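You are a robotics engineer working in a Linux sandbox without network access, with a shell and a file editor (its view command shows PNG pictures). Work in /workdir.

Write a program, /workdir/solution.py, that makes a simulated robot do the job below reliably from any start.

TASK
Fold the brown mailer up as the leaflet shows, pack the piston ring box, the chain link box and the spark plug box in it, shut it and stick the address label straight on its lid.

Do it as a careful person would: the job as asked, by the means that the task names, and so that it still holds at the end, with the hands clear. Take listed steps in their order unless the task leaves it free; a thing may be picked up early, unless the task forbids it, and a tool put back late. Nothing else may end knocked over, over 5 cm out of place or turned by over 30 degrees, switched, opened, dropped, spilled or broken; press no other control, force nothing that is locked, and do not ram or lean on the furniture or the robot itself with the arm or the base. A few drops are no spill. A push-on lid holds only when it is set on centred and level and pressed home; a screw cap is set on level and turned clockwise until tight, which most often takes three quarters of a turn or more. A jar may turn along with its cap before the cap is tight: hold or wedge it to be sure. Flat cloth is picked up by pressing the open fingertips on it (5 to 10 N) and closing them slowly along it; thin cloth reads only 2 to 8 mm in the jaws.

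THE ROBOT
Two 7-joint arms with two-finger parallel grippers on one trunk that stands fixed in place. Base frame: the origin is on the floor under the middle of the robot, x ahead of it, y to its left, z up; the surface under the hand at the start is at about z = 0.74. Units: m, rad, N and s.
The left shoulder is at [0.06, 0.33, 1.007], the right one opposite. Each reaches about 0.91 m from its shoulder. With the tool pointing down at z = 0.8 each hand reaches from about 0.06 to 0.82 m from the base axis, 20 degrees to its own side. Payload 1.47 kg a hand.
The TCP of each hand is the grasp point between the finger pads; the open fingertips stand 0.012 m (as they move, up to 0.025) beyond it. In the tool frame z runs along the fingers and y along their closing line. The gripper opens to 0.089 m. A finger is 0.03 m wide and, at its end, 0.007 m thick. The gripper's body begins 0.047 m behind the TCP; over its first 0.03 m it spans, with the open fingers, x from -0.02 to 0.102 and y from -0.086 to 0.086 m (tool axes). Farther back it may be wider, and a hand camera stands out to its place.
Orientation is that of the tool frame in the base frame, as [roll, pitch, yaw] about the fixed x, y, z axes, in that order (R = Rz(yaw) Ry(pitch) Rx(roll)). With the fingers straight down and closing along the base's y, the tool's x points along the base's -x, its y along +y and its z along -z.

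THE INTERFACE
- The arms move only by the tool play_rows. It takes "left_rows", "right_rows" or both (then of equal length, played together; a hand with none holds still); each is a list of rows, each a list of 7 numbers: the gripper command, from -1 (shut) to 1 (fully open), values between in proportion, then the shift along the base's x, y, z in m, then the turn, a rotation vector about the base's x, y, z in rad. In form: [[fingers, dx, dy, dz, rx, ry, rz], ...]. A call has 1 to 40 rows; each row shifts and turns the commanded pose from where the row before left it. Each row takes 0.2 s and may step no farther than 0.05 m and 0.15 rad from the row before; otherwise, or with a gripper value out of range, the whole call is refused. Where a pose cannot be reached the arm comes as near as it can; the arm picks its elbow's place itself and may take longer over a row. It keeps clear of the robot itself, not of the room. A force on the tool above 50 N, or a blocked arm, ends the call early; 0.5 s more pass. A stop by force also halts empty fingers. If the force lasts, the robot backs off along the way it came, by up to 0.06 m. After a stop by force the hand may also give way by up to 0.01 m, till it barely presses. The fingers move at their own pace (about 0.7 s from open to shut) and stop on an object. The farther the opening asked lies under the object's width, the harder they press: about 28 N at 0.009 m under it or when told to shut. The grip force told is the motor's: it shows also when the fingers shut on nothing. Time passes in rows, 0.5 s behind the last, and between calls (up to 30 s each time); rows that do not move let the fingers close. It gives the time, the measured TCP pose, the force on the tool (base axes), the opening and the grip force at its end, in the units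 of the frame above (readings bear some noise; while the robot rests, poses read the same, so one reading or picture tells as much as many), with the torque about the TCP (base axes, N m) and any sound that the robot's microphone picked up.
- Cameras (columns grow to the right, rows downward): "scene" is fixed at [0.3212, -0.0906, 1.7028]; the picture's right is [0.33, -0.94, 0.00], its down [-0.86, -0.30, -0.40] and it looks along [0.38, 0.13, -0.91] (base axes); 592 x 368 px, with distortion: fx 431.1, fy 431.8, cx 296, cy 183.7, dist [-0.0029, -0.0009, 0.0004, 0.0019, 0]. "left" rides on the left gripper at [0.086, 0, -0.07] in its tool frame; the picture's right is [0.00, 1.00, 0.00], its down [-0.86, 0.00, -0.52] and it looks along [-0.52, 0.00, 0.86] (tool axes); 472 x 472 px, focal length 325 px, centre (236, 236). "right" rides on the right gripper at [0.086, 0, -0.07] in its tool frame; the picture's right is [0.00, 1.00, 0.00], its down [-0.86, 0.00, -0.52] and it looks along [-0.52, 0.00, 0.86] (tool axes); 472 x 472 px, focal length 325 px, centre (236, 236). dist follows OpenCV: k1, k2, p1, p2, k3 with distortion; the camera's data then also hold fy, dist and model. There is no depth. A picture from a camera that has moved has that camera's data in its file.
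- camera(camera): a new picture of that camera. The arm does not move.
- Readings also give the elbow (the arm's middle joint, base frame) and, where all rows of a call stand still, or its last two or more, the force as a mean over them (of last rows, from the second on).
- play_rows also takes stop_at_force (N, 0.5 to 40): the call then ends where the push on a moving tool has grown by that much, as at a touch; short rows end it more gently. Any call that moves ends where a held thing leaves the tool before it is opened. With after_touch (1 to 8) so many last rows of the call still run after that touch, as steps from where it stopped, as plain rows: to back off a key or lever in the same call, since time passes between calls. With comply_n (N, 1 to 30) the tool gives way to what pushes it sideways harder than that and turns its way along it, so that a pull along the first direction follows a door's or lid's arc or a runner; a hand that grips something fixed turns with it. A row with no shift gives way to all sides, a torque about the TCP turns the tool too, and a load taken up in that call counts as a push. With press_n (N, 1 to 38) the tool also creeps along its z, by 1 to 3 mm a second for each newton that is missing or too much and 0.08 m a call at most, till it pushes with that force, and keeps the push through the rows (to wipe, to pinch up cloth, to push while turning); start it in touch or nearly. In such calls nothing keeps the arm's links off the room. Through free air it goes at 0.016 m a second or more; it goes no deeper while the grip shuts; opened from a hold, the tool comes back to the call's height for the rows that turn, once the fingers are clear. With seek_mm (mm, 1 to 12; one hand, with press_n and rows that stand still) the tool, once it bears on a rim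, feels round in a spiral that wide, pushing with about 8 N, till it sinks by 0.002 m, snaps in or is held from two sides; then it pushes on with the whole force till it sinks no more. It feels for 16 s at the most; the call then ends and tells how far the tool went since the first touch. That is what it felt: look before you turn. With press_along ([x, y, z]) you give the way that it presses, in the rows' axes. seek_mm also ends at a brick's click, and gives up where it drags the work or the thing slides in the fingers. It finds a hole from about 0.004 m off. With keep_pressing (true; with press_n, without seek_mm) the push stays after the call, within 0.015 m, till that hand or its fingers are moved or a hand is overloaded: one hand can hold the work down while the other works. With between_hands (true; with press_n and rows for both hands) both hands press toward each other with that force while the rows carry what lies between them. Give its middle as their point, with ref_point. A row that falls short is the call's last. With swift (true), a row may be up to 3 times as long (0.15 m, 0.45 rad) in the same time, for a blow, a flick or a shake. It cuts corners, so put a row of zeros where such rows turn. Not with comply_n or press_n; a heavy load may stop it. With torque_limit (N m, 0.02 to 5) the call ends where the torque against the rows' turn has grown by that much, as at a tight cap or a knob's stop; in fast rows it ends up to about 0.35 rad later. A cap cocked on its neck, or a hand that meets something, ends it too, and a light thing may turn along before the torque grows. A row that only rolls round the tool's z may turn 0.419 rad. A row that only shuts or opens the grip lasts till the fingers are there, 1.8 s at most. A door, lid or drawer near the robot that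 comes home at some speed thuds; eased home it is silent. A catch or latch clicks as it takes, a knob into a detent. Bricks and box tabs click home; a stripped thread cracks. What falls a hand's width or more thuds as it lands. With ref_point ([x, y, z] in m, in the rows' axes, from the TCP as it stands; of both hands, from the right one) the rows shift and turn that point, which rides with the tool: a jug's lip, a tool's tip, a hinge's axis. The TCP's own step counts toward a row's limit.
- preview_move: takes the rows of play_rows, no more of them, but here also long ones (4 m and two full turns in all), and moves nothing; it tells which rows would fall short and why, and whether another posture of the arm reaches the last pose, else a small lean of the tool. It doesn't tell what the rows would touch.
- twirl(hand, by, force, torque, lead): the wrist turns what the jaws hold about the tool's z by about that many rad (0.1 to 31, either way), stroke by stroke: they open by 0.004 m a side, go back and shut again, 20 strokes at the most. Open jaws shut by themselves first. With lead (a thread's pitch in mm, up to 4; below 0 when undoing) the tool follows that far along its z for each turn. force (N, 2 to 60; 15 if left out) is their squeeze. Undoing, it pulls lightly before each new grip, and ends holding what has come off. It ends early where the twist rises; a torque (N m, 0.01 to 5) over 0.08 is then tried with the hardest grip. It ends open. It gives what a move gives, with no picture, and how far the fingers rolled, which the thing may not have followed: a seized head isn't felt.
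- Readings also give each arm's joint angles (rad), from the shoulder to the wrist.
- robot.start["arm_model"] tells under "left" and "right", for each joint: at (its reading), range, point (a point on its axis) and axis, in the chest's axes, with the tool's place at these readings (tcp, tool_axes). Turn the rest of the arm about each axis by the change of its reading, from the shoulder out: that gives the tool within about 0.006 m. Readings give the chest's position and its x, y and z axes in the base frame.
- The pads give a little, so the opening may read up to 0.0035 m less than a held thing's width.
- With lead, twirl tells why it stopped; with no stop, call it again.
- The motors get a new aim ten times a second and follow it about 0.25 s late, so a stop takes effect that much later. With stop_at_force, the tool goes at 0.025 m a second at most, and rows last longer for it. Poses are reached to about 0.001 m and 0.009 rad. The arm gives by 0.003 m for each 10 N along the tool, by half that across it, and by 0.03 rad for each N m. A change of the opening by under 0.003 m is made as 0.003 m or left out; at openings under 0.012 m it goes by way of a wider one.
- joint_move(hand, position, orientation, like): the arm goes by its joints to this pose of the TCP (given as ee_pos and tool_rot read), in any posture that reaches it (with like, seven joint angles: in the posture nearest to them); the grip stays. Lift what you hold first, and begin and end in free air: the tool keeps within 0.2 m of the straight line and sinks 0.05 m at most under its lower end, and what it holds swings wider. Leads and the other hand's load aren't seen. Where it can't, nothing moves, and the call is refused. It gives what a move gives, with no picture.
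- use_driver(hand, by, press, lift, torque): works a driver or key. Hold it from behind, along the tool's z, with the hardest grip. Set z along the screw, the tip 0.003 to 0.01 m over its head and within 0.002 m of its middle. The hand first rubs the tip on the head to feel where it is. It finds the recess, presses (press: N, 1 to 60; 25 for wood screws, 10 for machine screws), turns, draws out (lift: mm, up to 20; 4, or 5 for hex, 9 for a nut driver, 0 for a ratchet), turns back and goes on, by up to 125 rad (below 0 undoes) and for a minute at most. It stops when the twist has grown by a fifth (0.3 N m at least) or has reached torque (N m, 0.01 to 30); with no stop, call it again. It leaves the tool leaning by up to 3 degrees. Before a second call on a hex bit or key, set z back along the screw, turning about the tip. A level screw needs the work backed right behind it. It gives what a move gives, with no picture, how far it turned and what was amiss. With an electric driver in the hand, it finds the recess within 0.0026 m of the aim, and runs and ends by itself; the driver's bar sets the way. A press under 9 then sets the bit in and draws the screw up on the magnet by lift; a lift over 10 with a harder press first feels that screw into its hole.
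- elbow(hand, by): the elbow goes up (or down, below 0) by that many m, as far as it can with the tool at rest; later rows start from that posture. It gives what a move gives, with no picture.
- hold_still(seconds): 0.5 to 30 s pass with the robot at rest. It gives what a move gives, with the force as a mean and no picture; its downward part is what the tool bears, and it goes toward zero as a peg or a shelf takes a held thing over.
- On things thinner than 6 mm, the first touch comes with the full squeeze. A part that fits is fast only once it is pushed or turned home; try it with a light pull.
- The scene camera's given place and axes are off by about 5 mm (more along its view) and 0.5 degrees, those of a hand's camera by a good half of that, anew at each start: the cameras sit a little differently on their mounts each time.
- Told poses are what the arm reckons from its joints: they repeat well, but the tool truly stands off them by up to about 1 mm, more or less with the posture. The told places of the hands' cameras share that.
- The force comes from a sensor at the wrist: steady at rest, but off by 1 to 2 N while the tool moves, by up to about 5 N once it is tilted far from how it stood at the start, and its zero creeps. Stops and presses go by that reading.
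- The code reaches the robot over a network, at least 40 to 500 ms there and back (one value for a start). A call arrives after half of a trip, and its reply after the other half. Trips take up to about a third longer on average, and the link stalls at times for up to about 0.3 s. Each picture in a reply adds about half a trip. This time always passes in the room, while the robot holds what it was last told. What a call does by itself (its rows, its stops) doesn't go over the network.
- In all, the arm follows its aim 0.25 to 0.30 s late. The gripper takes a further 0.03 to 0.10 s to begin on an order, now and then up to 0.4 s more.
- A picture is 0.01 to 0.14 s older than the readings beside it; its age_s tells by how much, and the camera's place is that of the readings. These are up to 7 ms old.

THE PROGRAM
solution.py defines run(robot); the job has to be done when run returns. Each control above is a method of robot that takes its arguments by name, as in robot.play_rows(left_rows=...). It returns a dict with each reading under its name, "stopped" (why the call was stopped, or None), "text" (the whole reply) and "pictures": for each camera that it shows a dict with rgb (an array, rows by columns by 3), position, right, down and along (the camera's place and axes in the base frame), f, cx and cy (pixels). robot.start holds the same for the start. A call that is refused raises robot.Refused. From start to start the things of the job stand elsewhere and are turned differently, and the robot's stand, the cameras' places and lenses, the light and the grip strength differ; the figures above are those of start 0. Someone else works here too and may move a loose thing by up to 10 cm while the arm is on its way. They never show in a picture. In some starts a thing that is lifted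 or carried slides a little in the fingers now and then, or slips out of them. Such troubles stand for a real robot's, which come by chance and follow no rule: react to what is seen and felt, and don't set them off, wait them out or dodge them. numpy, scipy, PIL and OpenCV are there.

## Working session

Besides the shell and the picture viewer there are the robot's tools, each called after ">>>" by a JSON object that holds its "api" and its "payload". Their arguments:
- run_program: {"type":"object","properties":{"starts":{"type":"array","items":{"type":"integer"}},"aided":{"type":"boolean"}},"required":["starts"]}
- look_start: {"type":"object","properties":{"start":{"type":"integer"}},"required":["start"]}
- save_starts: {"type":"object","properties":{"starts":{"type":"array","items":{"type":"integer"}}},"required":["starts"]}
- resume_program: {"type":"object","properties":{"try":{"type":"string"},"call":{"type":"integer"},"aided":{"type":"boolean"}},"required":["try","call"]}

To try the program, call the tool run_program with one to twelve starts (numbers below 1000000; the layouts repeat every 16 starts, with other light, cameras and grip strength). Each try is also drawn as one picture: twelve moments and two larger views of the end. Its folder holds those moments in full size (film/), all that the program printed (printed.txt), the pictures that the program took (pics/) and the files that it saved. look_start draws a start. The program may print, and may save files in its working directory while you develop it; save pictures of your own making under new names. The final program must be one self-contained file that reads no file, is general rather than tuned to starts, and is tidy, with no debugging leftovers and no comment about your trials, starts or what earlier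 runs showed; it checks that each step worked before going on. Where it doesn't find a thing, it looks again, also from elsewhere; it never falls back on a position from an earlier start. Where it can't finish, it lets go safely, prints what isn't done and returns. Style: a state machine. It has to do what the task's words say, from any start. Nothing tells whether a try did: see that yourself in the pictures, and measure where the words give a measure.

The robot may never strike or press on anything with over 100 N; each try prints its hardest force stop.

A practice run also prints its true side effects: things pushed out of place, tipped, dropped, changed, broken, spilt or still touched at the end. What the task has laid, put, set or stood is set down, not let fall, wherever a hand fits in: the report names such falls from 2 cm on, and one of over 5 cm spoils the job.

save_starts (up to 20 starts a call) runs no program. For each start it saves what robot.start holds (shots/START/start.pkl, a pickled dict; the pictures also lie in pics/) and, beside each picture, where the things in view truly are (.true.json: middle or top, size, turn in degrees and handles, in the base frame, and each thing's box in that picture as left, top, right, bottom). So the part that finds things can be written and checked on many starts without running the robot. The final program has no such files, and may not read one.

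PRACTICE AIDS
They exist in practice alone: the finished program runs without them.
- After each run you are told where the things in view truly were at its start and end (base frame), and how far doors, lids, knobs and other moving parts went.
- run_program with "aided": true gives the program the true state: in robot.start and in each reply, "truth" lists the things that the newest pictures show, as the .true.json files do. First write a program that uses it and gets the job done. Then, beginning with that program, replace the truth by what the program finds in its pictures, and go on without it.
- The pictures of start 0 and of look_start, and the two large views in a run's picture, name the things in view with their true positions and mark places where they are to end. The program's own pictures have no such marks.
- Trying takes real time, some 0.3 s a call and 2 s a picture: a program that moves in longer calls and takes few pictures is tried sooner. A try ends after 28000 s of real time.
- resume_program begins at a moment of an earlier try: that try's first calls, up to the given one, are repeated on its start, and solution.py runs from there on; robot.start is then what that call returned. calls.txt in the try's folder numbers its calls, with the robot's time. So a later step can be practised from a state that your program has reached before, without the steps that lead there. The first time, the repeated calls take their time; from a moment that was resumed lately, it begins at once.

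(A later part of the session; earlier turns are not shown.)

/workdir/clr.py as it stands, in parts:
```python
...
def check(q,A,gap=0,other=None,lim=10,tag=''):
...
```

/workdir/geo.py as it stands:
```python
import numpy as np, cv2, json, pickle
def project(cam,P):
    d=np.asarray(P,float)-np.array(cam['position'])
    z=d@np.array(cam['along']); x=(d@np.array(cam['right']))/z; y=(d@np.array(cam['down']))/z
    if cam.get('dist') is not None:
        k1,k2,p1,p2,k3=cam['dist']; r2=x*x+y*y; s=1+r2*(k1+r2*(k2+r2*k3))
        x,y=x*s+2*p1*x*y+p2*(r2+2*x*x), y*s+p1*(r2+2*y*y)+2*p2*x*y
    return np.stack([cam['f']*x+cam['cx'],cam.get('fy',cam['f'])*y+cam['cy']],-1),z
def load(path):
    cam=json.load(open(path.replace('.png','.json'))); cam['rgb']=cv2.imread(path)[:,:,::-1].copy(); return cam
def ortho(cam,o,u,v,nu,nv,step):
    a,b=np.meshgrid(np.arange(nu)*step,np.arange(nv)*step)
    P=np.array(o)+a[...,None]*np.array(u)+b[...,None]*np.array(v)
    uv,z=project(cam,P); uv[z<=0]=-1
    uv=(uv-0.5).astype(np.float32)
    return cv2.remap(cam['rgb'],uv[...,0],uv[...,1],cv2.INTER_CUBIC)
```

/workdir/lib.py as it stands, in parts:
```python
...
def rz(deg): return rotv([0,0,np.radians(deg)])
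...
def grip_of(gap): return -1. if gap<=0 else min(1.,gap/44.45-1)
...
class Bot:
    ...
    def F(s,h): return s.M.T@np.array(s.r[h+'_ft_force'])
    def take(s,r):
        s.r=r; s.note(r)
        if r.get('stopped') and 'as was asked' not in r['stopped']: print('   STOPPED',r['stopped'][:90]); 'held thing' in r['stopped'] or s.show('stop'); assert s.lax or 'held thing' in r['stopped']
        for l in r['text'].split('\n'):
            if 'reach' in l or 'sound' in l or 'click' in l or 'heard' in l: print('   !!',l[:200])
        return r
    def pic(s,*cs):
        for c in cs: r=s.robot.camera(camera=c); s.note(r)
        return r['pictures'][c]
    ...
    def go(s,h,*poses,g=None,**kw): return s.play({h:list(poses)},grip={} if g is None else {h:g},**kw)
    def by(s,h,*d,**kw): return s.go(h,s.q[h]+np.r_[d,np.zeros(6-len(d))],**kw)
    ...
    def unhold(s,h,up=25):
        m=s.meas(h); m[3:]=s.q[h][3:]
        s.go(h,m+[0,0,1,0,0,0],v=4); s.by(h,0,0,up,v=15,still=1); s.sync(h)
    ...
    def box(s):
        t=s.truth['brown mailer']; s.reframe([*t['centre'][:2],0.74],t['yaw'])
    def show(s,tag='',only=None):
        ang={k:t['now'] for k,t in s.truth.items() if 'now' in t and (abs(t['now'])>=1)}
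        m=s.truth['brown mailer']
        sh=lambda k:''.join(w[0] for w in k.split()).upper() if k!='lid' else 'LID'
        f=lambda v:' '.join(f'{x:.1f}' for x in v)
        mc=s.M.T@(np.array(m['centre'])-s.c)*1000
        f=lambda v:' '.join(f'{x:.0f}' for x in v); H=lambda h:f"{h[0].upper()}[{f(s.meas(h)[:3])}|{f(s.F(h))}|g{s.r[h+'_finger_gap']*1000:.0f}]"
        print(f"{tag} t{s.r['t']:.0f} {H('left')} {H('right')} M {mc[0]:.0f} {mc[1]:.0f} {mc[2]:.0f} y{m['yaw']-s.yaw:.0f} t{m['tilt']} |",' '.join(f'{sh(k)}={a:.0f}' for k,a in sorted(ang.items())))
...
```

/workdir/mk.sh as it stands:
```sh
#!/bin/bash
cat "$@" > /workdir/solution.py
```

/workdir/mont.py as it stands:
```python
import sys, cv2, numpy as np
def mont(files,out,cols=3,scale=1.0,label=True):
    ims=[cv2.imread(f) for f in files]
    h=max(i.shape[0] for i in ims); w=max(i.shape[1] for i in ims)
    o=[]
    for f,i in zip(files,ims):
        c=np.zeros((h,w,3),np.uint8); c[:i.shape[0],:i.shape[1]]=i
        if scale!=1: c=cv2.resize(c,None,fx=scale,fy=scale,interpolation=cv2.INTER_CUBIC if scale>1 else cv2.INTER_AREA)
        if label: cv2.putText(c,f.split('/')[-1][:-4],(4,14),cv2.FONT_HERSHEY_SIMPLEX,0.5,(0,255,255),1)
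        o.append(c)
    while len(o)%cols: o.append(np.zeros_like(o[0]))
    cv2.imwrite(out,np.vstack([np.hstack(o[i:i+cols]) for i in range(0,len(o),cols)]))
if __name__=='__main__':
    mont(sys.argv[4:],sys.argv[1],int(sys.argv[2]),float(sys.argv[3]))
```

```bash
cd /workdir && ls runs/050*/pics; python3 - <<'E'
import cv2,glob,numpy as np
a=cv2.imread(sorted(glob.glob('runs/050*/pics/*_left.png'))[-1]); b=cv2.imread(sorted(glob.glob('runs/050*/pics/*_right.png'))[-1])
cv2.imwrite('tmp/a.png',np.hstack([cv2.resize(a[200:436,0:160],None,fx=4,fy=4,interpolation=cv2.INTER_CUBIC),cv2.resize(b,None,fx=2,fy=2,interpolation=cv2.INTER_CUBIC)]))
E
```

```text
194_left.json
194_left.png
201_right.json
201_right.png
202_left.json
202_left.png
```

View /workdir/tmp/a.png

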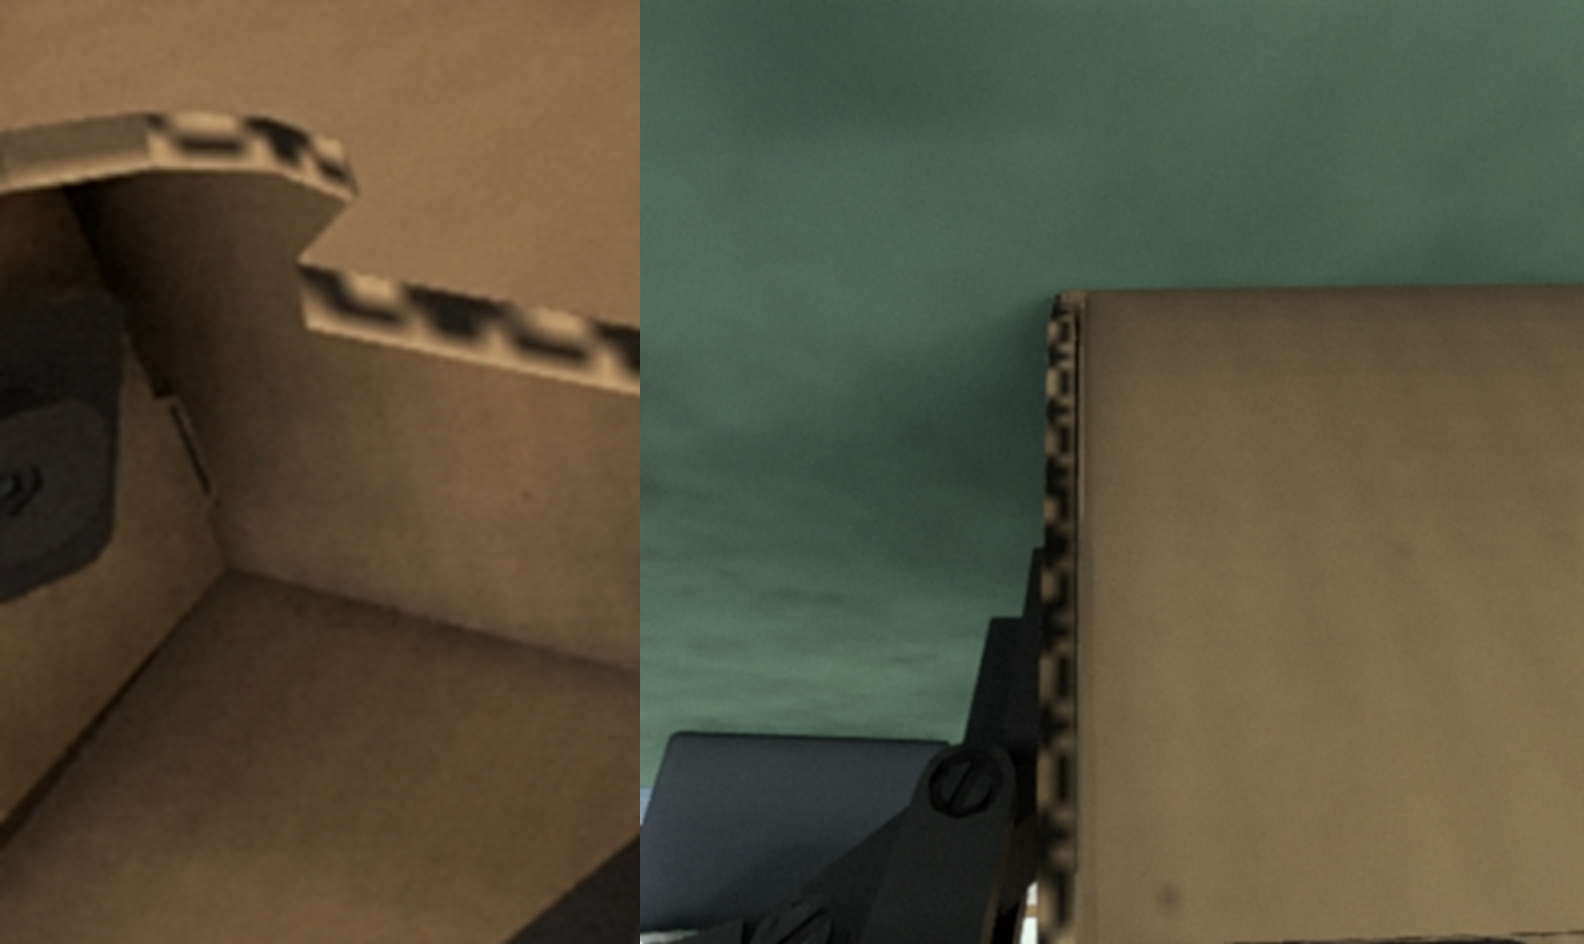

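```bash
cd /workdir && cat > e.py <<'E'
def run(robot):
    b=Bot(robot); b.lax=True; b.box()
    b.g['right']=grip_of(13); b.go('right',[87.5,12,19,0,-28,270],v=3,still=3); b.show('light')
    b.unhold('left',85)
    b.go('left',[-40,-95,88,-10,0,-90],[-40,-90,48,-10,0,-90],v=25)
    b.go('left',[-40,-74,48,-10,0,-90],[-40,-68,48,-10,0,-90],v=4,still=2); b.show('fw')
    b.go('right',[87.5,12,11,0,-28,270],v=3,still=3); b.show('press')
    b.go('left',[-40,-95,48,-10,0,-90],[-60,-95,130,-10,0,-90],[-190,0,130,-20,0,-45],[-190,96,60,-45,0,0],[-110,96,30,-50,0,0],v=25); b.show('behind')
    b.go('right',[87.5,12,17,0,-28,270],v=3,still=3); b.show('light')
    for y in(76,72,68,64):
        b.go('left',[-104,y,30,-50,0,0],v=4,still=2); b.show(y)
    b.go('right',[87.5,12,11,0,-28,270],v=3,still=3); b.show('press')
    b.go('right',[87.5,11,5,0,-28,270],v=3,still=3); b.show('press')
E
./mk.sh lib.py steps.py e.py; tail -1 runs/050*/calls.txt
```

```text
154 343.3 s camera
```

>>> {"api": "resume_program", "payload": {"try": "049_start13", "call": 147, "aided": true}}

```text
start 13: the program ran to its end; ended at 362 s after 14 calls; force stops 1, the hardest at 55 N; side effects: parcel right side is still touched; parcel right roll is still touched; parcel right inner is still touched; picture: runs/051_start13/film.png
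truly, at the start (base frame, m): brown mailer middle [0.459, -0.053, 0.741], turned -94.0 degrees; piston ring box middle [0.447, 0.264, 0.748], turned -10.0 degrees; brown mailer inside top [0.463, -0.053, 0.743], turned -94.0 degrees; chain link box middle [0.726, 0.177, 0.748], turned 61.0 degrees; spark plug box middle [0.581, 0.235, 0.75], turned -64.0 degrees; address label middle [0.638, -0.281, 0.815], turned -114.0 degrees; brown mailer right outer wall middle [0.45, -0.175, 0.741], turned to -0.0 degrees (shut 90.0, open 0.0); brown mailer right wall top middle [0.447, -0.21, 0.741], turned to 0.0 degrees (shut 90.0, open 0.0); brown mailer right front ear middle [0.367, -0.158, 0.741], turned to -0.0 degrees (shut 90.0, open 0.0); brown mailer right inner wall middle [0.445, -0.244, 0.741], turned to 0.0 degrees (shut 90.0, open 0.0); brown mailer right back ear middle [0.535, -0.17, 0.741], turned to 0.0 degrees (shut 90.0, open 0.0); brown mailer front wall middle [0.374, -0.047, 0.741], turned to 0.0 degrees (shut 90.0, open 0.0); brown mailer left inner wall middle [0.473, 0.138, 0.741], turned to 0.0 degrees (shut 90.0, open 0.0); new cylinder barrel middle [0.44, 0.428, 0.778], turned -90.0 degrees; brown mailer back wall middle [0.544, -0.059, 0.741], turned to -0.0 degrees (shut 90.0, open 0.0); brown mailer left wall top middle [0.47, 0.104, 0.741], turned to 0.0 degrees (shut 90.0, open 0.0)
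truly, at the end (base frame, m): brown mailer middle [0.449, -0.05, 0.741], turned -93.0 degrees; piston ring box middle [0.447, 0.264, 0.748], turned -10.0 degrees; brown mailer inside top [0.453, -0.05, 0.743], turned -93.0 degrees; chain link box middle [0.726, 0.177, 0.748], turned 61.0 degrees; address label middle [0.638, -0.281, 0.815], turned -114.0 degrees; brown mailer right inner wall middle [0.445, -0.131, 0.776], turned to 106.9 degrees (shut 90.0, open 0.0); brown mailer right outer wall middle [0.445, -0.14, 0.773], turned to 90.3 degrees (shut 90.0, open 0.0); brown mailer left back ear middle [0.508, 0.059, 0.772], turned to 2.2 degrees (shut 90.0, open 0.0); brown mailer right wall top middle [0.445, -0.137, 0.806], turned to 67.8 degrees (shut 90.0, open 0.0); brown mailer right back ear middle [0.476, -0.139, 0.772], turned to 89.9 degrees (shut 90.0, open 0.0); brown mailer right front ear middle [0.413, -0.136, 0.773], turned to 89.9 degrees (shut 90.0, open 0.0); brown mailer left lid wing middle [0.538, 0.049, 0.849], turned to -0.0 degrees (shut 90.0, open 0.0); brown mailer left outer wall middle [0.455, 0.072, 0.742], turned to 0.0 degrees (shut 90.0, open 0.0); brown mailer left wall top middle [0.456, 0.107, 0.742], turned to -0.0 degrees (shut 90.0, open 0.0); brown mailer back wall middle [0.504, -0.052, 0.773], turned to 88.4 degrees (shut 90.0, open 0.0); brown mailer front wall middle [0.393, -0.047, 0.773], turned to 86.7 degrees (shut 90.0, open 0.0)
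truly, parts that move: brown mailer right outer wall turns from 90 (shut) to 0 (open) degrees: -0 at the start, -0 to 90.5 on the way, 90.3 at the end; brown mailer right wall top turns from 90 (shut) to 0 (open) degrees: 0 at the start, 0 to 69.5 on the way, 67.8 at the end; brown mailer right front ear turns from 90 (shut) to 0 (open) degrees: -0 at the start, -0 to 91 on the way, 89.9 at the end; brown mailer right inner wall turns from 90 (shut) to 0 (open) degrees: 0 at the start, 0 to 110 on the way, 106.9 at the end; brown mailer right back ear turns from 90 (shut) to 0 (open) degrees: 0 at the start, 0 to 90.7 on the way, 89.9 at the end; brown mailer front wall turns from 90 (shut) to 0 (open) degrees: 0 at the start, 0 to 91.2 on the way, 86.7 at the end; brown mailer left inner wall turns from 90 (shut) to 0 (open) degrees: 0 at the start, -0.1 to 0 on the way, -0.1 at the end; brown mailer back wall turns from 90 (shut) to 0 (open) degrees: -0 at the start, -0 to 91.2 on the way, 88.4 at the end
light t332 L[-20 -3 3|-0 0 26|g0] R[89 12 17|5 -5 23|g14] M 0 0 1 y0 t0 | BW=82 FW=82 LBE=-14 RBE=90 RFE=90 RIW=110 RLW=1 ROW=90 RWT=69
fw t340 L[-40 -68 47|-1 -2 -0|g0] R[89 13 18|3 -4 23|g14] M -0 1 1 y0 t0 | BW=82 FW=91 LBE=-14 LID=-31 RBE=90 RFE=91 RIW=110 RLW=1 ROW=90 RWT=69
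press t342 L[-39 -68 48|0 -0 0|g0] R[87 13 17|8 -10 43|g14] M -0 1 1 y0 t0 | BW=82 FW=91 LBE=-14 LID=-31 RBE=91 RFE=91 RIW=109 RLW=1 ROW=90 RWT=69
behind t350 L[-110 96 30|-0 -1 -0|g0] R[87 14 17|6 -7 42|g14] M -0 2 1 y0 t0 | BW=82 FW=91 LBE=-14 LID=-31 RBE=91 RFE=91 RIW=109 RLW=1 ROW=90 RWT=69
light t352 L[-110 97 30|-0 -1 -0|g0] R[87 15 17|3 -3 27|g14] M -1 2 1 y-1 t0 | BW=82 FW=88 LBE=-14 LID=-31 RBE=91 RFE=90 RIW=109 RLW=1 ROW=90 RWT=69
76 t354 L[-105 77 29|-1 0 -0|g0] R[87 15 17|3 -3 27|g14] M -1 2 1 y0 t0 | BW=86 FW=88 LBE=-2 LID=-31 RBE=91 RFE=90 RIW=109 RLW=1 ROW=90 RWT=69
72 t356 L[-104 73 30|-1 1 -0|g0] R[87 15 17|2 -3 27|g14] M -1 2 1 y0 t0 | BW=89 FW=88 LBE=1 LID=-31 RBE=91 RFE=90 RIW=109 RLW=1 ROW=90 RWT=69
68 t358 L[-104 69 30|-1 1 -1|g0] R[87 15 17|3 -3 28|g14] M -1 2 1 y0 t0 | BW=91 FW=88 LBE=4 LID=-31 RBE=91 RFE=90 RIW=109 RLW=1 ROW=90 RWT=69
64 t359 L[-104 65 29|-0 1 1|g0] R[87 15 17|2 -2 27|g14] M -1 2 1 y0 t0 | BW=91 FW=88 LBE=15 LID=-31 RBE=91 RFE=90 RIW=109 RLW=1 ROW=90 RWT=69
press t361 L[-105 65 29|-1 1 0|g0] R[86 15 17|5 -6 40|g14] M -1 2 1 y0 t0 | BW=91 FW=88 LBE=15 LID=-31 RBE=91 RFE=90 RIW=109 RLW=1 ROW=90 RWT=70
   STOPPED stopped in row 4 (right hand): the force on the tool passed its limit at 55 N (the reading
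stop t362 L[-104 64 29|-0 -0 -0|g0] R[87 16 17|1 1 5|g14] M 2 0 2 y2 t0 | BW=89 FW=87 LBE=2 LID=-31 RBE=90 RFE=90 RIW=107 RLW=1 ROW=90 RWT=67
press t362 L[-104 64 29|-0 -0 -0|g0] R[87 16 17|1 1 5|g14] M 2 0 2 y2 t0 | BW=89 FW=87 LBE=2 LID=-31 RBE=90 RFE=90 RIW=107 RLW=1 ROW=90 RWT=67
```

```bash
cd /workdir && cat > e.py <<'E'
def run(robot):
    b=Bot(robot); b.lax=True; b.box()
    b.go('right',[87.5,1,14,0,0,270],g=14,still=3,v=8); b.show('open')
    b.go('right',[87.5,8,24,0,-15,270],[87.5,12,22,0,-28,270],v=8,w=0.08); b.show('lean')
    b.by('right',0,0,0,g=0,still=5); b.show('shut')
    for z in(19,16,13,10,7,4):
        b.go('right',[87.5,12,z,0,-28,270],v=4,still=2); b.show(z); print('    ',b.r['text'].split('\n')[0][:150])
        if b.F('right')[2]>36: break
    print([k for k in b.r if not k.startswith(('left','right'))])
    b.pic('left')
E
./mk.sh lib.py steps.py e.py; python3 - <<'E'
import sys; sys.path.insert(0,'/workdir')
from geo import *; import glob
print(glob.glob('/workdir/runs/019*/pics/*'))
E
```

```text
['/workdir/runs/019_start14/pics/016_right.json', '/workdir/runs/019_start14/pics/004_right.png', '/workdir/runs/019_start14/pics/011_right.json', '/workdir/runs/019_start14/pics/004_right.json', '/workdir/runs/019_start14/pics/000_scene.png', '/workdir/runs/019_start14/pics/000_left.json', '/workdir/runs/019_start14/pics/018_right.png', '/workdir/runs/019_start14/pics/000_left.png', '/workdir/runs/019_start14/pics/000_scene.json', '/workdir/runs/019_start14/pics/013_right.json', '/workdir/runs/019_start14/pics/023_right.png', '/workdir/runs/019_start14/pics/011_right.png', '/workdir/runs/019_start14/pics/016_right.png', '/workdir/runs/019_start14/pics/009_right.json', '/workdir/runs/019_start14/pics/000_right.png', '/workdir/runs/019_start14/pics/018_right.json',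 '/workdir/runs/019_start14/pics/020_right.json', '/workdir/runs/019_start14/pics/009_right.png', '/workdir/runs/019_start14/pics/006_right.json', '/workdir/runs/019_start14/pics/023_right.json', '/workdir/runs/019_start14/pics/006_right.png', '/workdir/runs/019_start14/pics/013_right.png', '/workdir/runs/019_start14/pics/020_right.png', '/workdir/runs/019_start14/pics/000_right.json']
```

>>> {"api": "resume_program", "payload": {"try": "048_start13", "call": 137, "aided": true}}

```text
start 13: the program ran to its end; ended at 332 s after 10 calls; force stops 0; side effects: parcel is still touched; parcel right side is still touched; parcel right roll is still touched; parcel right inner is still touched; picture: runs/052_start13/film.png
truly, at the start (base frame, m): brown mailer middle [0.459, -0.053, 0.741], turned -94.0 degrees; piston ring box middle [0.447, 0.264, 0.748], turned -10.0 degrees; brown mailer inside top [0.463, -0.053, 0.743], turned -94.0 degrees; chain link box middle [0.726, 0.177, 0.748], turned 61.0 degrees; spark plug box middle [0.581, 0.235, 0.75], turned -64.0 degrees; address label middle [0.638, -0.281, 0.815], turned -114.0 degrees; brown mailer right outer wall middle [0.45, -0.175, 0.741], turned to -0.0 degrees (shut 90.0, open 0.0); brown mailer right wall top middle [0.447, -0.21, 0.741], turned to 0.0 degrees (shut 90.0, open 0.0); brown mailer right front ear middle [0.367, -0.158, 0.741], turned to -0.0 degrees (shut 90.0, open 0.0); brown mailer right inner wall middle [0.445, -0.244, 0.741], turned to 0.0 degrees (shut 90.0, open 0.0); brown mailer right back ear middle [0.535, -0.17, 0.741], turned to 0.0 degrees (shut 90.0, open 0.0); brown mailer front wall middle [0.374, -0.047, 0.741], turned to 0.0 degrees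 (shut 90.0, open 0.0); brown mailer left inner wall middle [0.473, 0.138, 0.741], turned to 0.0 degrees (shut 90.0, open 0.0); new cylinder barrel middle [0.44, 0.428, 0.778], turned -90.0 degrees; brown mailer back wall middle [0.544, -0.059, 0.741], turned to -0.0 degrees (shut 90.0, open 0.0); brown mailer left wall top middle [0.47, 0.104, 0.741], turned to 0.0 degrees (shut 90.0, open 0.0)
truly, at the end (base frame, m): brown mailer middle [0.449, -0.048, 0.741], turned -95.0 degrees; piston ring box middle [0.447, 0.264, 0.748], turned -10.0 degrees; brown mailer inside top [0.453, -0.049, 0.743], turned -95.0 degrees; chain link box middle [0.726, 0.177, 0.748], turned 61.0 degrees; spark plug box middle [0.581, 0.235, 0.75], turned -64.0 degrees; address label middle [0.638, -0.281, 0.815], turned -114.0 degrees; brown mailer right inner wall middle [0.441, -0.133, 0.776], turned to 116.2 degrees (shut 90.0, open 0.0); brown mailer right outer wall middle [0.441, -0.139, 0.773], turned to 90.2 degrees (shut 90.0, open 0.0); brown mailer right wall top middle [0.441, -0.135, 0.806], turned to 63.6 degrees (shut 90.0, open 0.0); brown mailer right back ear middle [0.476, -0.139, 0.775], turned to 89.7 degrees (shut 90.0, open 0.0); brown mailer right front ear middle [0.406, -0.133, 0.775], turned to 89.7 degrees (shut 90.0, open 0.0); brown mailer front wall middle [0.39, -0.043, 0.772], turned to 81.5 degrees (shut 90.0, open 0.0); brown mailer back wall middle [0.507, -0.053, 0.773], turned to 81.1 degrees (shut 90.0, open 0.0); brown mailer left outer wall middle [0.459, 0.074, 0.742], turned to 0.1 degrees (shut 90.0, open 0.0); brown mailer left back ear middle [0.522, 0.056, 0.77], turned to -13.6 degrees (shut 90.0, open 0.0); brown mailer right lid wing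 middle [0.537, -0.159, 0.845], turned to 1.0 degrees (shut 90.0, open 0.0)
truly, parts that move: brown mailer right outer wall turns from 90 (shut) to 0 (open) degrees: -0 at the start, -0 to 90.5 on the way, 90.2 at the end; brown mailer right wall top turns from 90 (shut) to 0 (open) degrees: 0 at the start, 0 to 63.6 on the way, 63.6 at the end; brown mailer right front ear turns from 90 (shut) to 0 (open) degrees: -0 at the start, -0 to 90 on the way, 89.7 at the end; brown mailer right inner wall turns from 90 (shut) to 0 (open) degrees: 0 at the start, 0 to 120.9 on the way, 116.2 at the end; brown mailer right back ear turns from 90 (shut) to 0 (open) degrees: 0 at the start, 0 to 90 on the way, 89.7 at the end; brown mailer front wall turns from 90 (shut) to 0 (open) degrees: 0 at the start, 0 to 81.5 on the way, 81.5 at the end; brown mailer left inner wall turns from 90 (shut) to 0 (open) degrees: 0 at the start, 0 to 0 on the way, 0 at the end; brown mailer back wall turns from 90 (shut) to 0 (open) degrees: -0 at the start, -0 to 81.1 on the way, 81.1 at the end
open t319 L[-20 -3 3|-0 -0 26|g0] R[90 0 13|-3 -1 -0|g14] M 0 0 1 y0 t0 | BW=80 FW=81 LBE=-14 RBE=90 RFE=90 RIW=120 RLW=1 ROW=90 RWT=59
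lean t321 L[-20 -3 3|-0 -0 26|g0] R[90 12 22|-3 -1 1|g14] M 0 0 1 y0 t0 | BW=81 FW=81 LBE=-14 RBE=90 RFE=90 RIW=121 RLW=1 ROW=90 RWT=58
shut t324 L[-20 -3 3|-0 -0 26|g0] R[88 12 22|-6 0 2|g9] M 0 0 1 y0 t0 | BW=81 FW=82 LBE=-14 RBE=90 RFE=90 RIW=120 RLW=1 ROW=90 RWT=59
19 t325 L[-20 -3 3|0 0 26|g0] R[88 12 22|-5 -1 8|g9] M 0 0 1 y0 t0 | BW=81 FW=82 LBE=-14 RBE=90 RFE=90 RIW=120 RLW=1 ROW=90 RWT=60
     t: 324.9
16 t326 L[-20 -3 3|0 0 26|g0] R[88 12 22|-4 -3 14|g9] M 0 0 1 y0 t0 | BW=81 FW=82 LBE=-14 RBE=90 RFE=90 RIW=119 RLW=1 ROW=90 RWT=60
     t: 326.2
13 t328 L[-20 -2 3|0 0 26|g0] R[88 12 22|-1 -6 24|g9] M 0 0 1 y0 t0 | BW=81 FW=82 LBE=-14 RBE=90 RFE=90 RIW=119 RLW=1 ROW=90 RWT=61
     t: 327.6
10 t329 L[-20 -2 3|0 1 25|g0] R[88 12 22|0 -9 31|g9] M -0 1 1 y0 t0 | BW=81 FW=82 LBE=-14 RBE=90 RFE=90 RIW=118 RLW=1 ROW=90 RWT=61
     t: 328.9
7 t330 L[-20 -2 3|1 1 25|g0] R[88 13 20|1 -10 34|g9] M -0 1 1 y0 t0 | BW=81 FW=82 LBE=-14 RBE=90 RFE=90 RIW=118 RLW=1 ROW=90 RWT=62
     t: 330.4
4 t332 L[-20 -2 3|1 1 25|g0] R[88 13 20|2 -9 39|g9] M -0 1 1 y0 t0 | BW=81 FW=82 LBE=-14 RBE=90 RFE=90 RIW=117 RLW=1 ROW=90 RWT=63
     t: 331.7
['stopped', 'text', 't', 'chest position', 'chest axes', 'truth', 'pictures']
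```

```bash
cd /workdir && cat runs/019*/solution.py | tail -22; cat runs/019*/printed.txt | head -20; python3 mont.py tmp/a.png 5 0.6 runs/019*/pics/0{04,06,09,11,13,16,18,20,23}_right.png
```

```text
    def wait(s,t): return s.take(s.robot.hold_still(seconds=t))
    def reframe(s,c,yaw):
        M=rz(yaw); c=np.array(c,float)
        for h in s.q:
            q=s.q[h]; s.q[h]=np.r_[M.T@(s.M@q[:3]+(s.c-c)*1000),(M.T@s.M)[:2,:2]@q[3:5],q[5]+s.yaw-yaw]
        s.c,s.yaw,s.M=c,yaw,M
    def box(s):
        t=s.truth['brown mailer']; s.reframe([*t['centre'][:2],0.74],t['yaw'])
    def show(s,tag='',only=None):
        ang={k:t['now'] for k,t in s.truth.items() if 'now' in t and (abs(t['now'])>=1)}
        m=s.truth['brown mailer']
        sh=lambda k:''.join(w[0] for w in k.split()).upper() if k!='lid' else 'LID'
        f=lambda v:' '.join(f'{x:.1f}' for x in v)
        mc=s.M.T@(np.array(m['centre'])-s.c)*1000
        print(f"{tag:6s} t{s.r['t']:.0f} L[{f(s.meas('left')[:3])}|{f(s.F('left'))}] R[{f(s.meas('right')[:3])}|{f(s.F('right'))}] M {mc[0]:.0f} {mc[1]:.0f} {mc[2]:.0f} y{m['yaw']-s.yaw:.0f} t{m['tilt']} |",' '.join(f'{sh(k)}={a:.0f}' for k,a in sorted(ang.items())))
# camera azimuths in the mailer frame (mailer yaw -90): 90 = away from robot, 180 = left, 0 = right;
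# toward the robot: 270 for the right hand, -90 for the left hand
def run(robot):
    b=Bot(robot); b.box()
    b.play({'left':[[-350,0,300,0,0,180]],'right':[[200,-100,250,0,0,90]]},grip={'left':89,'right':89},w=0.14)
    for x,y,z in[(0,60,330),(130,-20,100),(90,-90,70),(90,80,70),(80,180,70),(0,230,90),(0,-90,80),(170,0,60),(80,0,50)]:
        b.go('right',[x,y+5,z,0,-25,90],v=45,w=0.14,still=1); b.pic('right')
```

View /workdir/tmp/a.png

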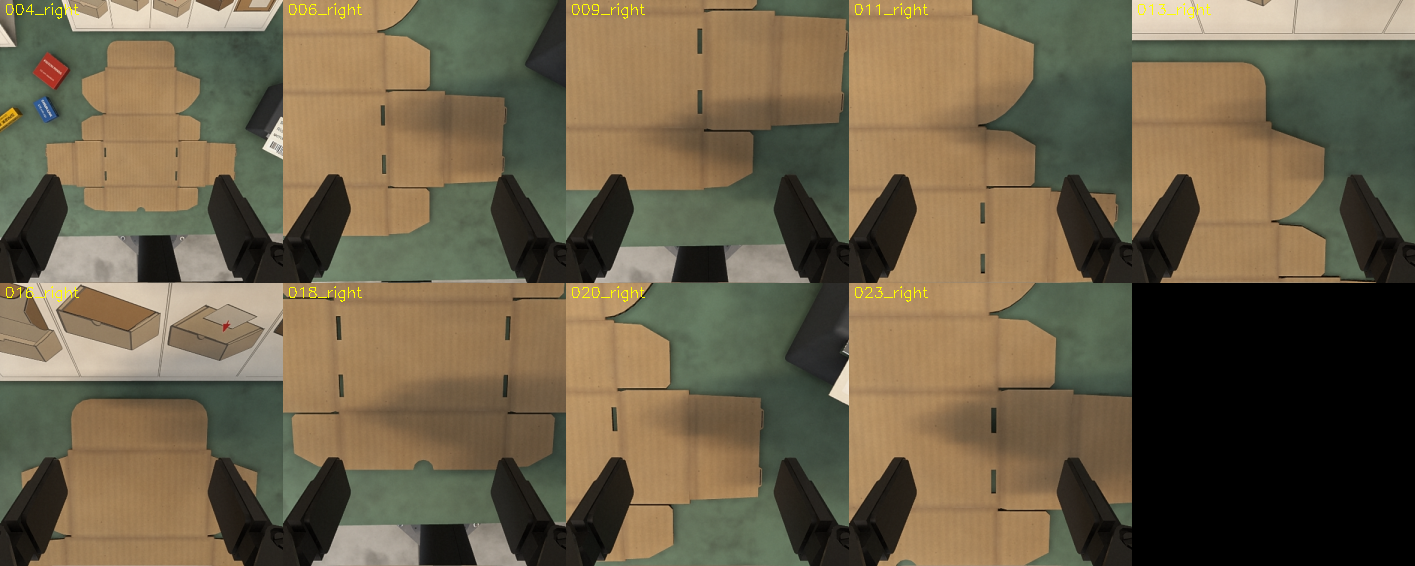

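```bash
cd /workdir && python3 - <<'E'
import sys; sys.path.insert(0,'/workdir')
from geo import *; from lib import rz
t=[x for x in json.load(open('shots/14/pics/000_scene.true.json'))['things'] if x['name']=='brown mailer'][0]; M=rz(t['yaw']); c=np.r_[t['centre'][:2],0.743]
out=[]
for n,x0 in(('023',72),('020',145),('020',208)):
    cam=load(f'runs/019_start14/pics/{n}_right.png'); s=0.00008
    im=ortho(cam,c+M@np.array([x0,58,0])/1000,M[:,0],-M[:,1],350,700,s)[:,:,::-1].copy()
    for x in range(x0,x0+28):
        if x%5==0: u=int((x-x0)/1000/s); cv2.line(im,(u,0),(u,25),(0,0,255),1); cv2.line(im,(u,330),(u,345),(0,0,255),1); cv2.putText(im,str(x),(u-12,42),0,0.45,(255,255,255))
    for y in range(5,58,5): v=int((58-y)/1000/s); cv2.putText(im,'-'+str(y),(0,v+4),0,0.4,(255,255,255))
    out.append(im)
cv2.imwrite('tmp/a.png',np.hstack(out))
E
```

```text
(no output)
```

View /workdir/tmp/a.png

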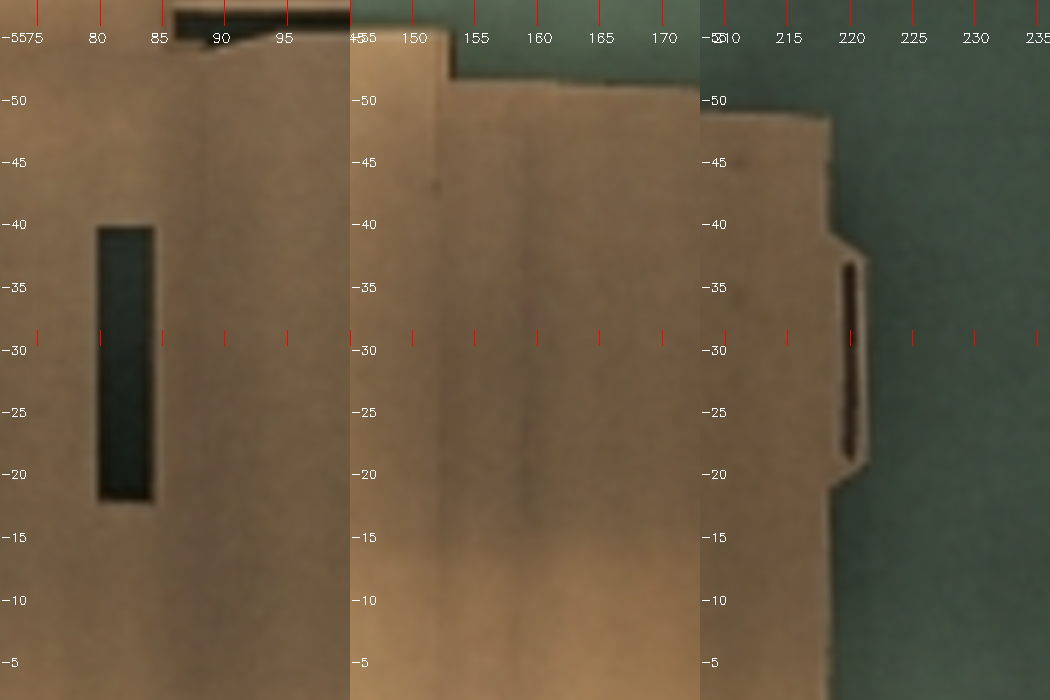

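```bash
cd /workdir && python3 - <<'E'
from clr import *
A=dict(fw=82,bw=82,lid=-30,rfe=90,rbe=90,row=90,rwt=60,riw=120,lfe=-8,lbe=-14)
for R in ([87.5,0,22,0,-20,270],[87.5,-5,14,0,-10,270],[87.5,-15,10,0,0,270]):
  for q in ([84,38,72,-35,5,180],[84,36,72,-30,10,180],[84,34,72,-35,8,-90]):
    check(q,A,other=(R,9),tag=str(R))
E
cat > e.py <<'E'
def run(robot):
    b=Bot(robot); b.lax=True; b.box()
    b.go('right',[87.5,1,14,0,0,270],g=14,still=3,v=8); b.show('open')
    b.go('right',[87.5,-5,20,0,-20,270],v=8,w=0.08); b.by('right',0,0,0,g=0,still=5); b.show('shut')
    b.unhold('left',95)
    b.go('left',[-60,10,110,-10,0,-180],v=25,w=0.14)
    b.pic('scene')
E

```

```text
[87.5, 0, 22, 0, -20, 270] [84, 38, 72, -35, 5, 180] BODY-bw 6; BODY-lid 1; tip-rbe 9; tip-row 9; tip-rwt 3; tip-riw 3; HAND 1
[87.5, 0, 22, 0, -20, 270] [84, 36, 72, -30, 10, 180] BODY-lid 4; tip-rbe 9; tip-row 8; tip-rwt 3; tip-riw 3; HAND 0
[87.5, 0, 22, 0, -20, 270] [84, 34, 72, -35, 8, -90] tip-rbe 8; tip-row 7; tip-rwt 2; tip-riw 1; HAND 1
[87.5, -5, 14, 0, -10, 270] [84, 38, 72, -35, 5, 180] BODY-bw 6; BODY-lid 1; tip-rbe 9; tip-row 9; tip-rwt 3; tip-riw 3; HAND 1
[87.5, -5, 14, 0, -10, 270] [84, 36, 72, -30, 10, 180] BODY-lid 4; tip-rbe 9; tip-row 8; tip-rwt 3; tip-riw 3; HAND 1
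[87.5, -5, 14, 0, -10, 270] [84, 34, 72, -35, 8, -90] tip-rbe 8; tip-row 7; tip-rwt 2; tip-riw 1; HAND 1
[87.5, -15, 10, 0, 0, 270] [84, 38, 72, -35, 5, 180] BODY-bw 6; BODY-lid 1; tip-rbe 9; tip-row 9; tip-rwt 3; tip-riw 3; HAND 0
[87.5, -15, 10, 0, 0, 270] [84, 36, 72, -30, 10, 180] BODY-lid 4; tip-rbe 9; tip-row 8; tip-rwt 3; tip-riw 3; HAND 0
[87.5, -15, 10, 0, 0, 270] [84, 34, 72, -35, 8, -90] tip-rbe 8; tip-row 7; tip-rwt 2; tip-riw 1; HAND 0
```

```bash
cd /workdir && cat > e.py <<'E'
def run(robot):
    b=Bot(robot); b.lax=True; b.box()
    b.go('right',[85,1,14,0,0,270],g=20,still=3,v=8); b.show('open')
    b.go('right',[81,8,24,0,-15,270],[80,12,23,0,-28,270],v=8,w=0.08); b.show('lean')
    for z in(19,16,13,10,7,4,2):
        b.go('right',[80,12,z,0,-28,270],v=4,still=2); b.show(z)
        if b.F('right')[2]>33: break
    b.go('right',[84,12,z,0,-28,270],gaps=[13],v=2,still=2); b.show('13')
    b.go('right',[86,12,z,0,-28,270],g=0,v=2,still=4); b.show('0'); print(b.r['text'][:200])
    b.pic('left')
E
./mk.sh lib.py steps.py e.py
```

```text
(no output)
```

>>> {"api": "resume_program", "payload": {"try": "048_start13", "call": 137, "aided": true}}

```text
start 13: the program ran to its end; ended at 335 s after 12 calls; force stops 0; side effects: parcel is still touched; parcel right side is still touched; parcel right roll is still touched; parcel right inner is still touched; picture: runs/053_start13/film.png
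truly, at the start (base frame, m): brown mailer middle [0.459, -0.053, 0.741], turned -94.0 degrees; piston ring box middle [0.447, 0.264, 0.748], turned -10.0 degrees; brown mailer inside top [0.463, -0.053, 0.743], turned -94.0 degrees; chain link box middle [0.726, 0.177, 0.748], turned 61.0 degrees; spark plug box middle [0.581, 0.235, 0.75], turned -64.0 degrees; address label middle [0.638, -0.281, 0.815], turned -114.0 degrees; brown mailer right outer wall middle [0.45, -0.175, 0.741], turned to -0.0 degrees (shut 90.0, open 0.0); brown mailer right wall top middle [0.447, -0.21, 0.741], turned to 0.0 degrees (shut 90.0, open 0.0); brown mailer right front ear middle [0.367, -0.158, 0.741], turned to -0.0 degrees (shut 90.0, open 0.0); brown mailer right inner wall middle [0.445, -0.244, 0.741], turned to 0.0 degrees (shut 90.0, open 0.0); brown mailer right back ear middle [0.535, -0.17, 0.741], turned to 0.0 degrees (shut 90.0, open 0.0); brown mailer front wall middle [0.374, -0.047, 0.741], turned to 0.0 degrees (shut 90.0, open 0.0); brown mailer left inner wall middle [0.473, 0.138, 0.741], turned to 0.0 degrees (shut 90.0, open 0.0); new cylinder barrel middle [0.44, 0.428, 0.778], turned -90.0 degrees; brown mailer back wall middle [0.544, -0.059, 0.741], turned to -0.0 degrees (shut 90.0, open 0.0); brown mailer left wall top middle [0.47, 0.104, 0.741], turned to 0.0 degrees (shut 90.0, open 0.0)
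truly, at the end (base frame, m): brown mailer middle [0.446, -0.045, 0.741], turned -91.0 degrees; piston ring box middle [0.447, 0.264, 0.748], turned -10.0 degrees; brown mailer inside top [0.45, -0.045, 0.743], turned -91.0 degrees; chain link box middle [0.726, 0.177, 0.748], turned 61.0 degrees; spark plug box middle [0.581, 0.235, 0.75], turned -64.0 degrees; address label middle [0.638, -0.281, 0.815], turned -114.0 degrees; brown mailer right inner wall middle [0.444, -0.128, 0.776], turned to 107.8 degrees (shut 90.0, open 0.0); brown mailer right outer wall middle [0.444, -0.136, 0.773], turned to 89.7 degrees (shut 90.0, open 0.0); brown mailer right wall top middle [0.444, -0.133, 0.806], turned to 69.9 degrees (shut 90.0, open 0.0); brown mailer right back ear middle [0.478, -0.133, 0.775], turned to 89.5 degrees (shut 90.0, open 0.0); brown mailer right front ear middle [0.409, -0.132, 0.775], turned to 89.5 degrees (shut 90.0, open 0.0); brown mailer back wall middle [0.504, -0.046, 0.773], turned to 82.0 degrees (shut 90.0, open 0.0); brown mailer front wall middle [0.387, -0.044, 0.772], turned to 82.1 degrees (shut 90.0, open 0.0); brown mailer left outer wall middle [0.449, 0.078, 0.742], turned to 0.1 degrees (shut 90.0, open 0.0); brown mailer left back ear middle [0.512, 0.064, 0.771], turned to -13.6 degrees (shut 90.0, open 0.0); brown mailer right lid wing middle [0.539, -0.15, 0.845], turned to 1.0 degrees (shut 90.0, open 0.0)
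truly, parts that move: brown mailer right outer wall turns from 90 (shut) to 0 (open) degrees: -0 at the start, -0 to 90.5 on the way, 89.7 at the end; brown mailer right wall top turns from 90 (shut) to 0 (open) degrees: 0 at the start, 0 to 71 on the way, 69.9 at the end; brown mailer right front ear turns from 90 (shut) to 0 (open) degrees: -0 at the start, -0 to 91.2 on the way, 89.5 at the end; brown mailer right inner wall turns from 90 (shut) to 0 (open) degrees: 0 at the start, 0 to 120 on the way, 107.8 at the end; brown mailer right back ear turns from 90 (shut) to 0 (open) degrees: 0 at the start, 0 to 91.2 on the way, 89.5 at the end; brown mailer front wall turns from 90 (shut) to 0 (open) degrees: 0 at the start, 0 to 82.1 on the way, 82.1 at the end; brown mailer left inner wall turns from 90 (shut) to 0 (open) degrees: 0 at the start, 0 to 0 on the way, 0 at the end; brown mailer back wall turns from 90 (shut) to 0 (open) degrees: -0 at the start, -0 to 82 on the way, 82 at the end
open t319 L[-20 -3 3|-0 -0 26|g0] R[88 1 13|-1 -0 -0|g20] M 0 0 1 y0 t0 | BW=80 FW=81 LBE=-14 RBE=90 RFE=90 RIW=120 RLW=1 ROW=90 RWT=54
lean t321 L[-20 -3 3|-0 -0 26|g0] R[84 12 23|-0 -0 1|g20] M 0 0 1 y0 t0 | BW=80 FW=81 LBE=-14 RBE=90 RFE=90 RIW=119 RLW=1 ROW=90 RWT=49
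19 t323 L[-20 -3 3|-0 -0 26|g0] R[83 12 20|-0 -0 3|g20] M 0 0 1 y0 t0 | BW=80 FW=81 LBE=-14 RBE=90 RFE=90 RIW=118 RLW=1 ROW=90 RWT=51
16 t324 L[-20 -3 3|-0 -0 26|g0] R[83 12 19|0 -2 10|g20] M 0 0 1 y0 t0 | BW=80 FW=81 LBE=-14 RBE=90 RFE=90 RIW=111 RLW=1 ROW=90 RWT=58
13 t325 L[-20 -2 3|-0 0 26|g0] R[82 11 18|2 -4 17|g20] M 0 0 1 y0 t0 | BW=81 FW=81 LBE=-14 RBE=90 RFE=90 RIW=107 RLW=1 ROW=90 RWT=61
10 t327 L[-20 -2 3|-0 0 26|g0] R[82 12 17|2 -5 23|g20] M -0 1 1 y0 t0 | BW=81 FW=81 LBE=-14 RBE=90 RFE=90 RIW=103 RLW=1 ROW=90 RWT=66
7 t328 L[-20 -2 3|-0 0 26|g0] R[82 12 16|4 -7 30|g21] M -0 1 1 y0 t0 | BW=81 FW=82 LBE=-14 RBE=90 RFE=90 RIW=101 RLW=1 ROW=90 RWT=68
4 t330 L[-20 -2 3|-0 1 25|g0] R[82 12 16|5 -9 38|g21] M -0 1 1 y0 t0 | BW=82 FW=82 LBE=-14 RBE=90 RFE=90 RIW=97 RLW=1 ROW=90 RWT=71
   STOPPED stopped in row 4 (right hand): the held thing left the tool; the commanded pose is now the
13 t333 L[-20 -3 4|0 0 3|g0] R[82 15 17|9 -7 40|g14] M -3 -2 1 y4 t0 | BW=82 FW=82 LBE=-14 RBE=91 RFE=91 RIW=108 RLW=1 ROW=90 RWT=69
0 t335 L[-20 -3 4|0 1 3|g0] R[83 15 16|7 -5 40|g13] M -3 -2 1 y4 t0 | BW=82 FW=82 LBE=-14 RBE=90 RFE=90 RIW=108 RLW=1 ROW=90 RWT=70
t: 334.6
left_ee_pos: [0.4467, -0.0209, 0.7674]
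left_tool_rot: [-2.869, 0.014, 3.06]
left_ft_force: [0.5, -0.2, 2.6]
left_mean force: [0.48, -0.26, 2.5]
left_torque: [-0.03, -0.02, 0.03]
left_finger_g
```

```bash
cd /workdir && python3 - <<'E'
s=open('lib.py').read()
s=s.replace("""            if 'reach' in l or 'sound' in l or 'click' in l or 'heard' in l: print('   !!',l[:200])""","""            if l.strip() and not l.startswith(('t:','left','right','chest','stopped')) and 'picture' not in l: print('   !!',l[:160])""")
open('lib.py','w').write(s)
E
cat > e.py <<'E'
def run(robot):
    b=Bot(robot); b.lax=True; b.box(); b.resume=False
    b.go('right',[84,14,23,0,-28,270],g=20,v=3,still=3); b.show('open')
    b.go('right',[82,14,23,0,-28,270],v=3,still=1)
    for z in(19,16,13,10,7,4,2):
        b.go('right',[82,14,z,0,-28,270],v=4,still=2); b.show(z)
        if b.F('right')[2]>30: break
    b.go('right',[85,14,z,0,-28,270],gaps=[13],v=2,still=2); b.show('13')
    b.by('right',1,0,0,g=0,v=2,still=4); b.show('0')
E
./mk.sh lib.py steps.py e.py; tail -1 runs/051*/calls.txt
```

```text
161 362.1 s play_rows
```

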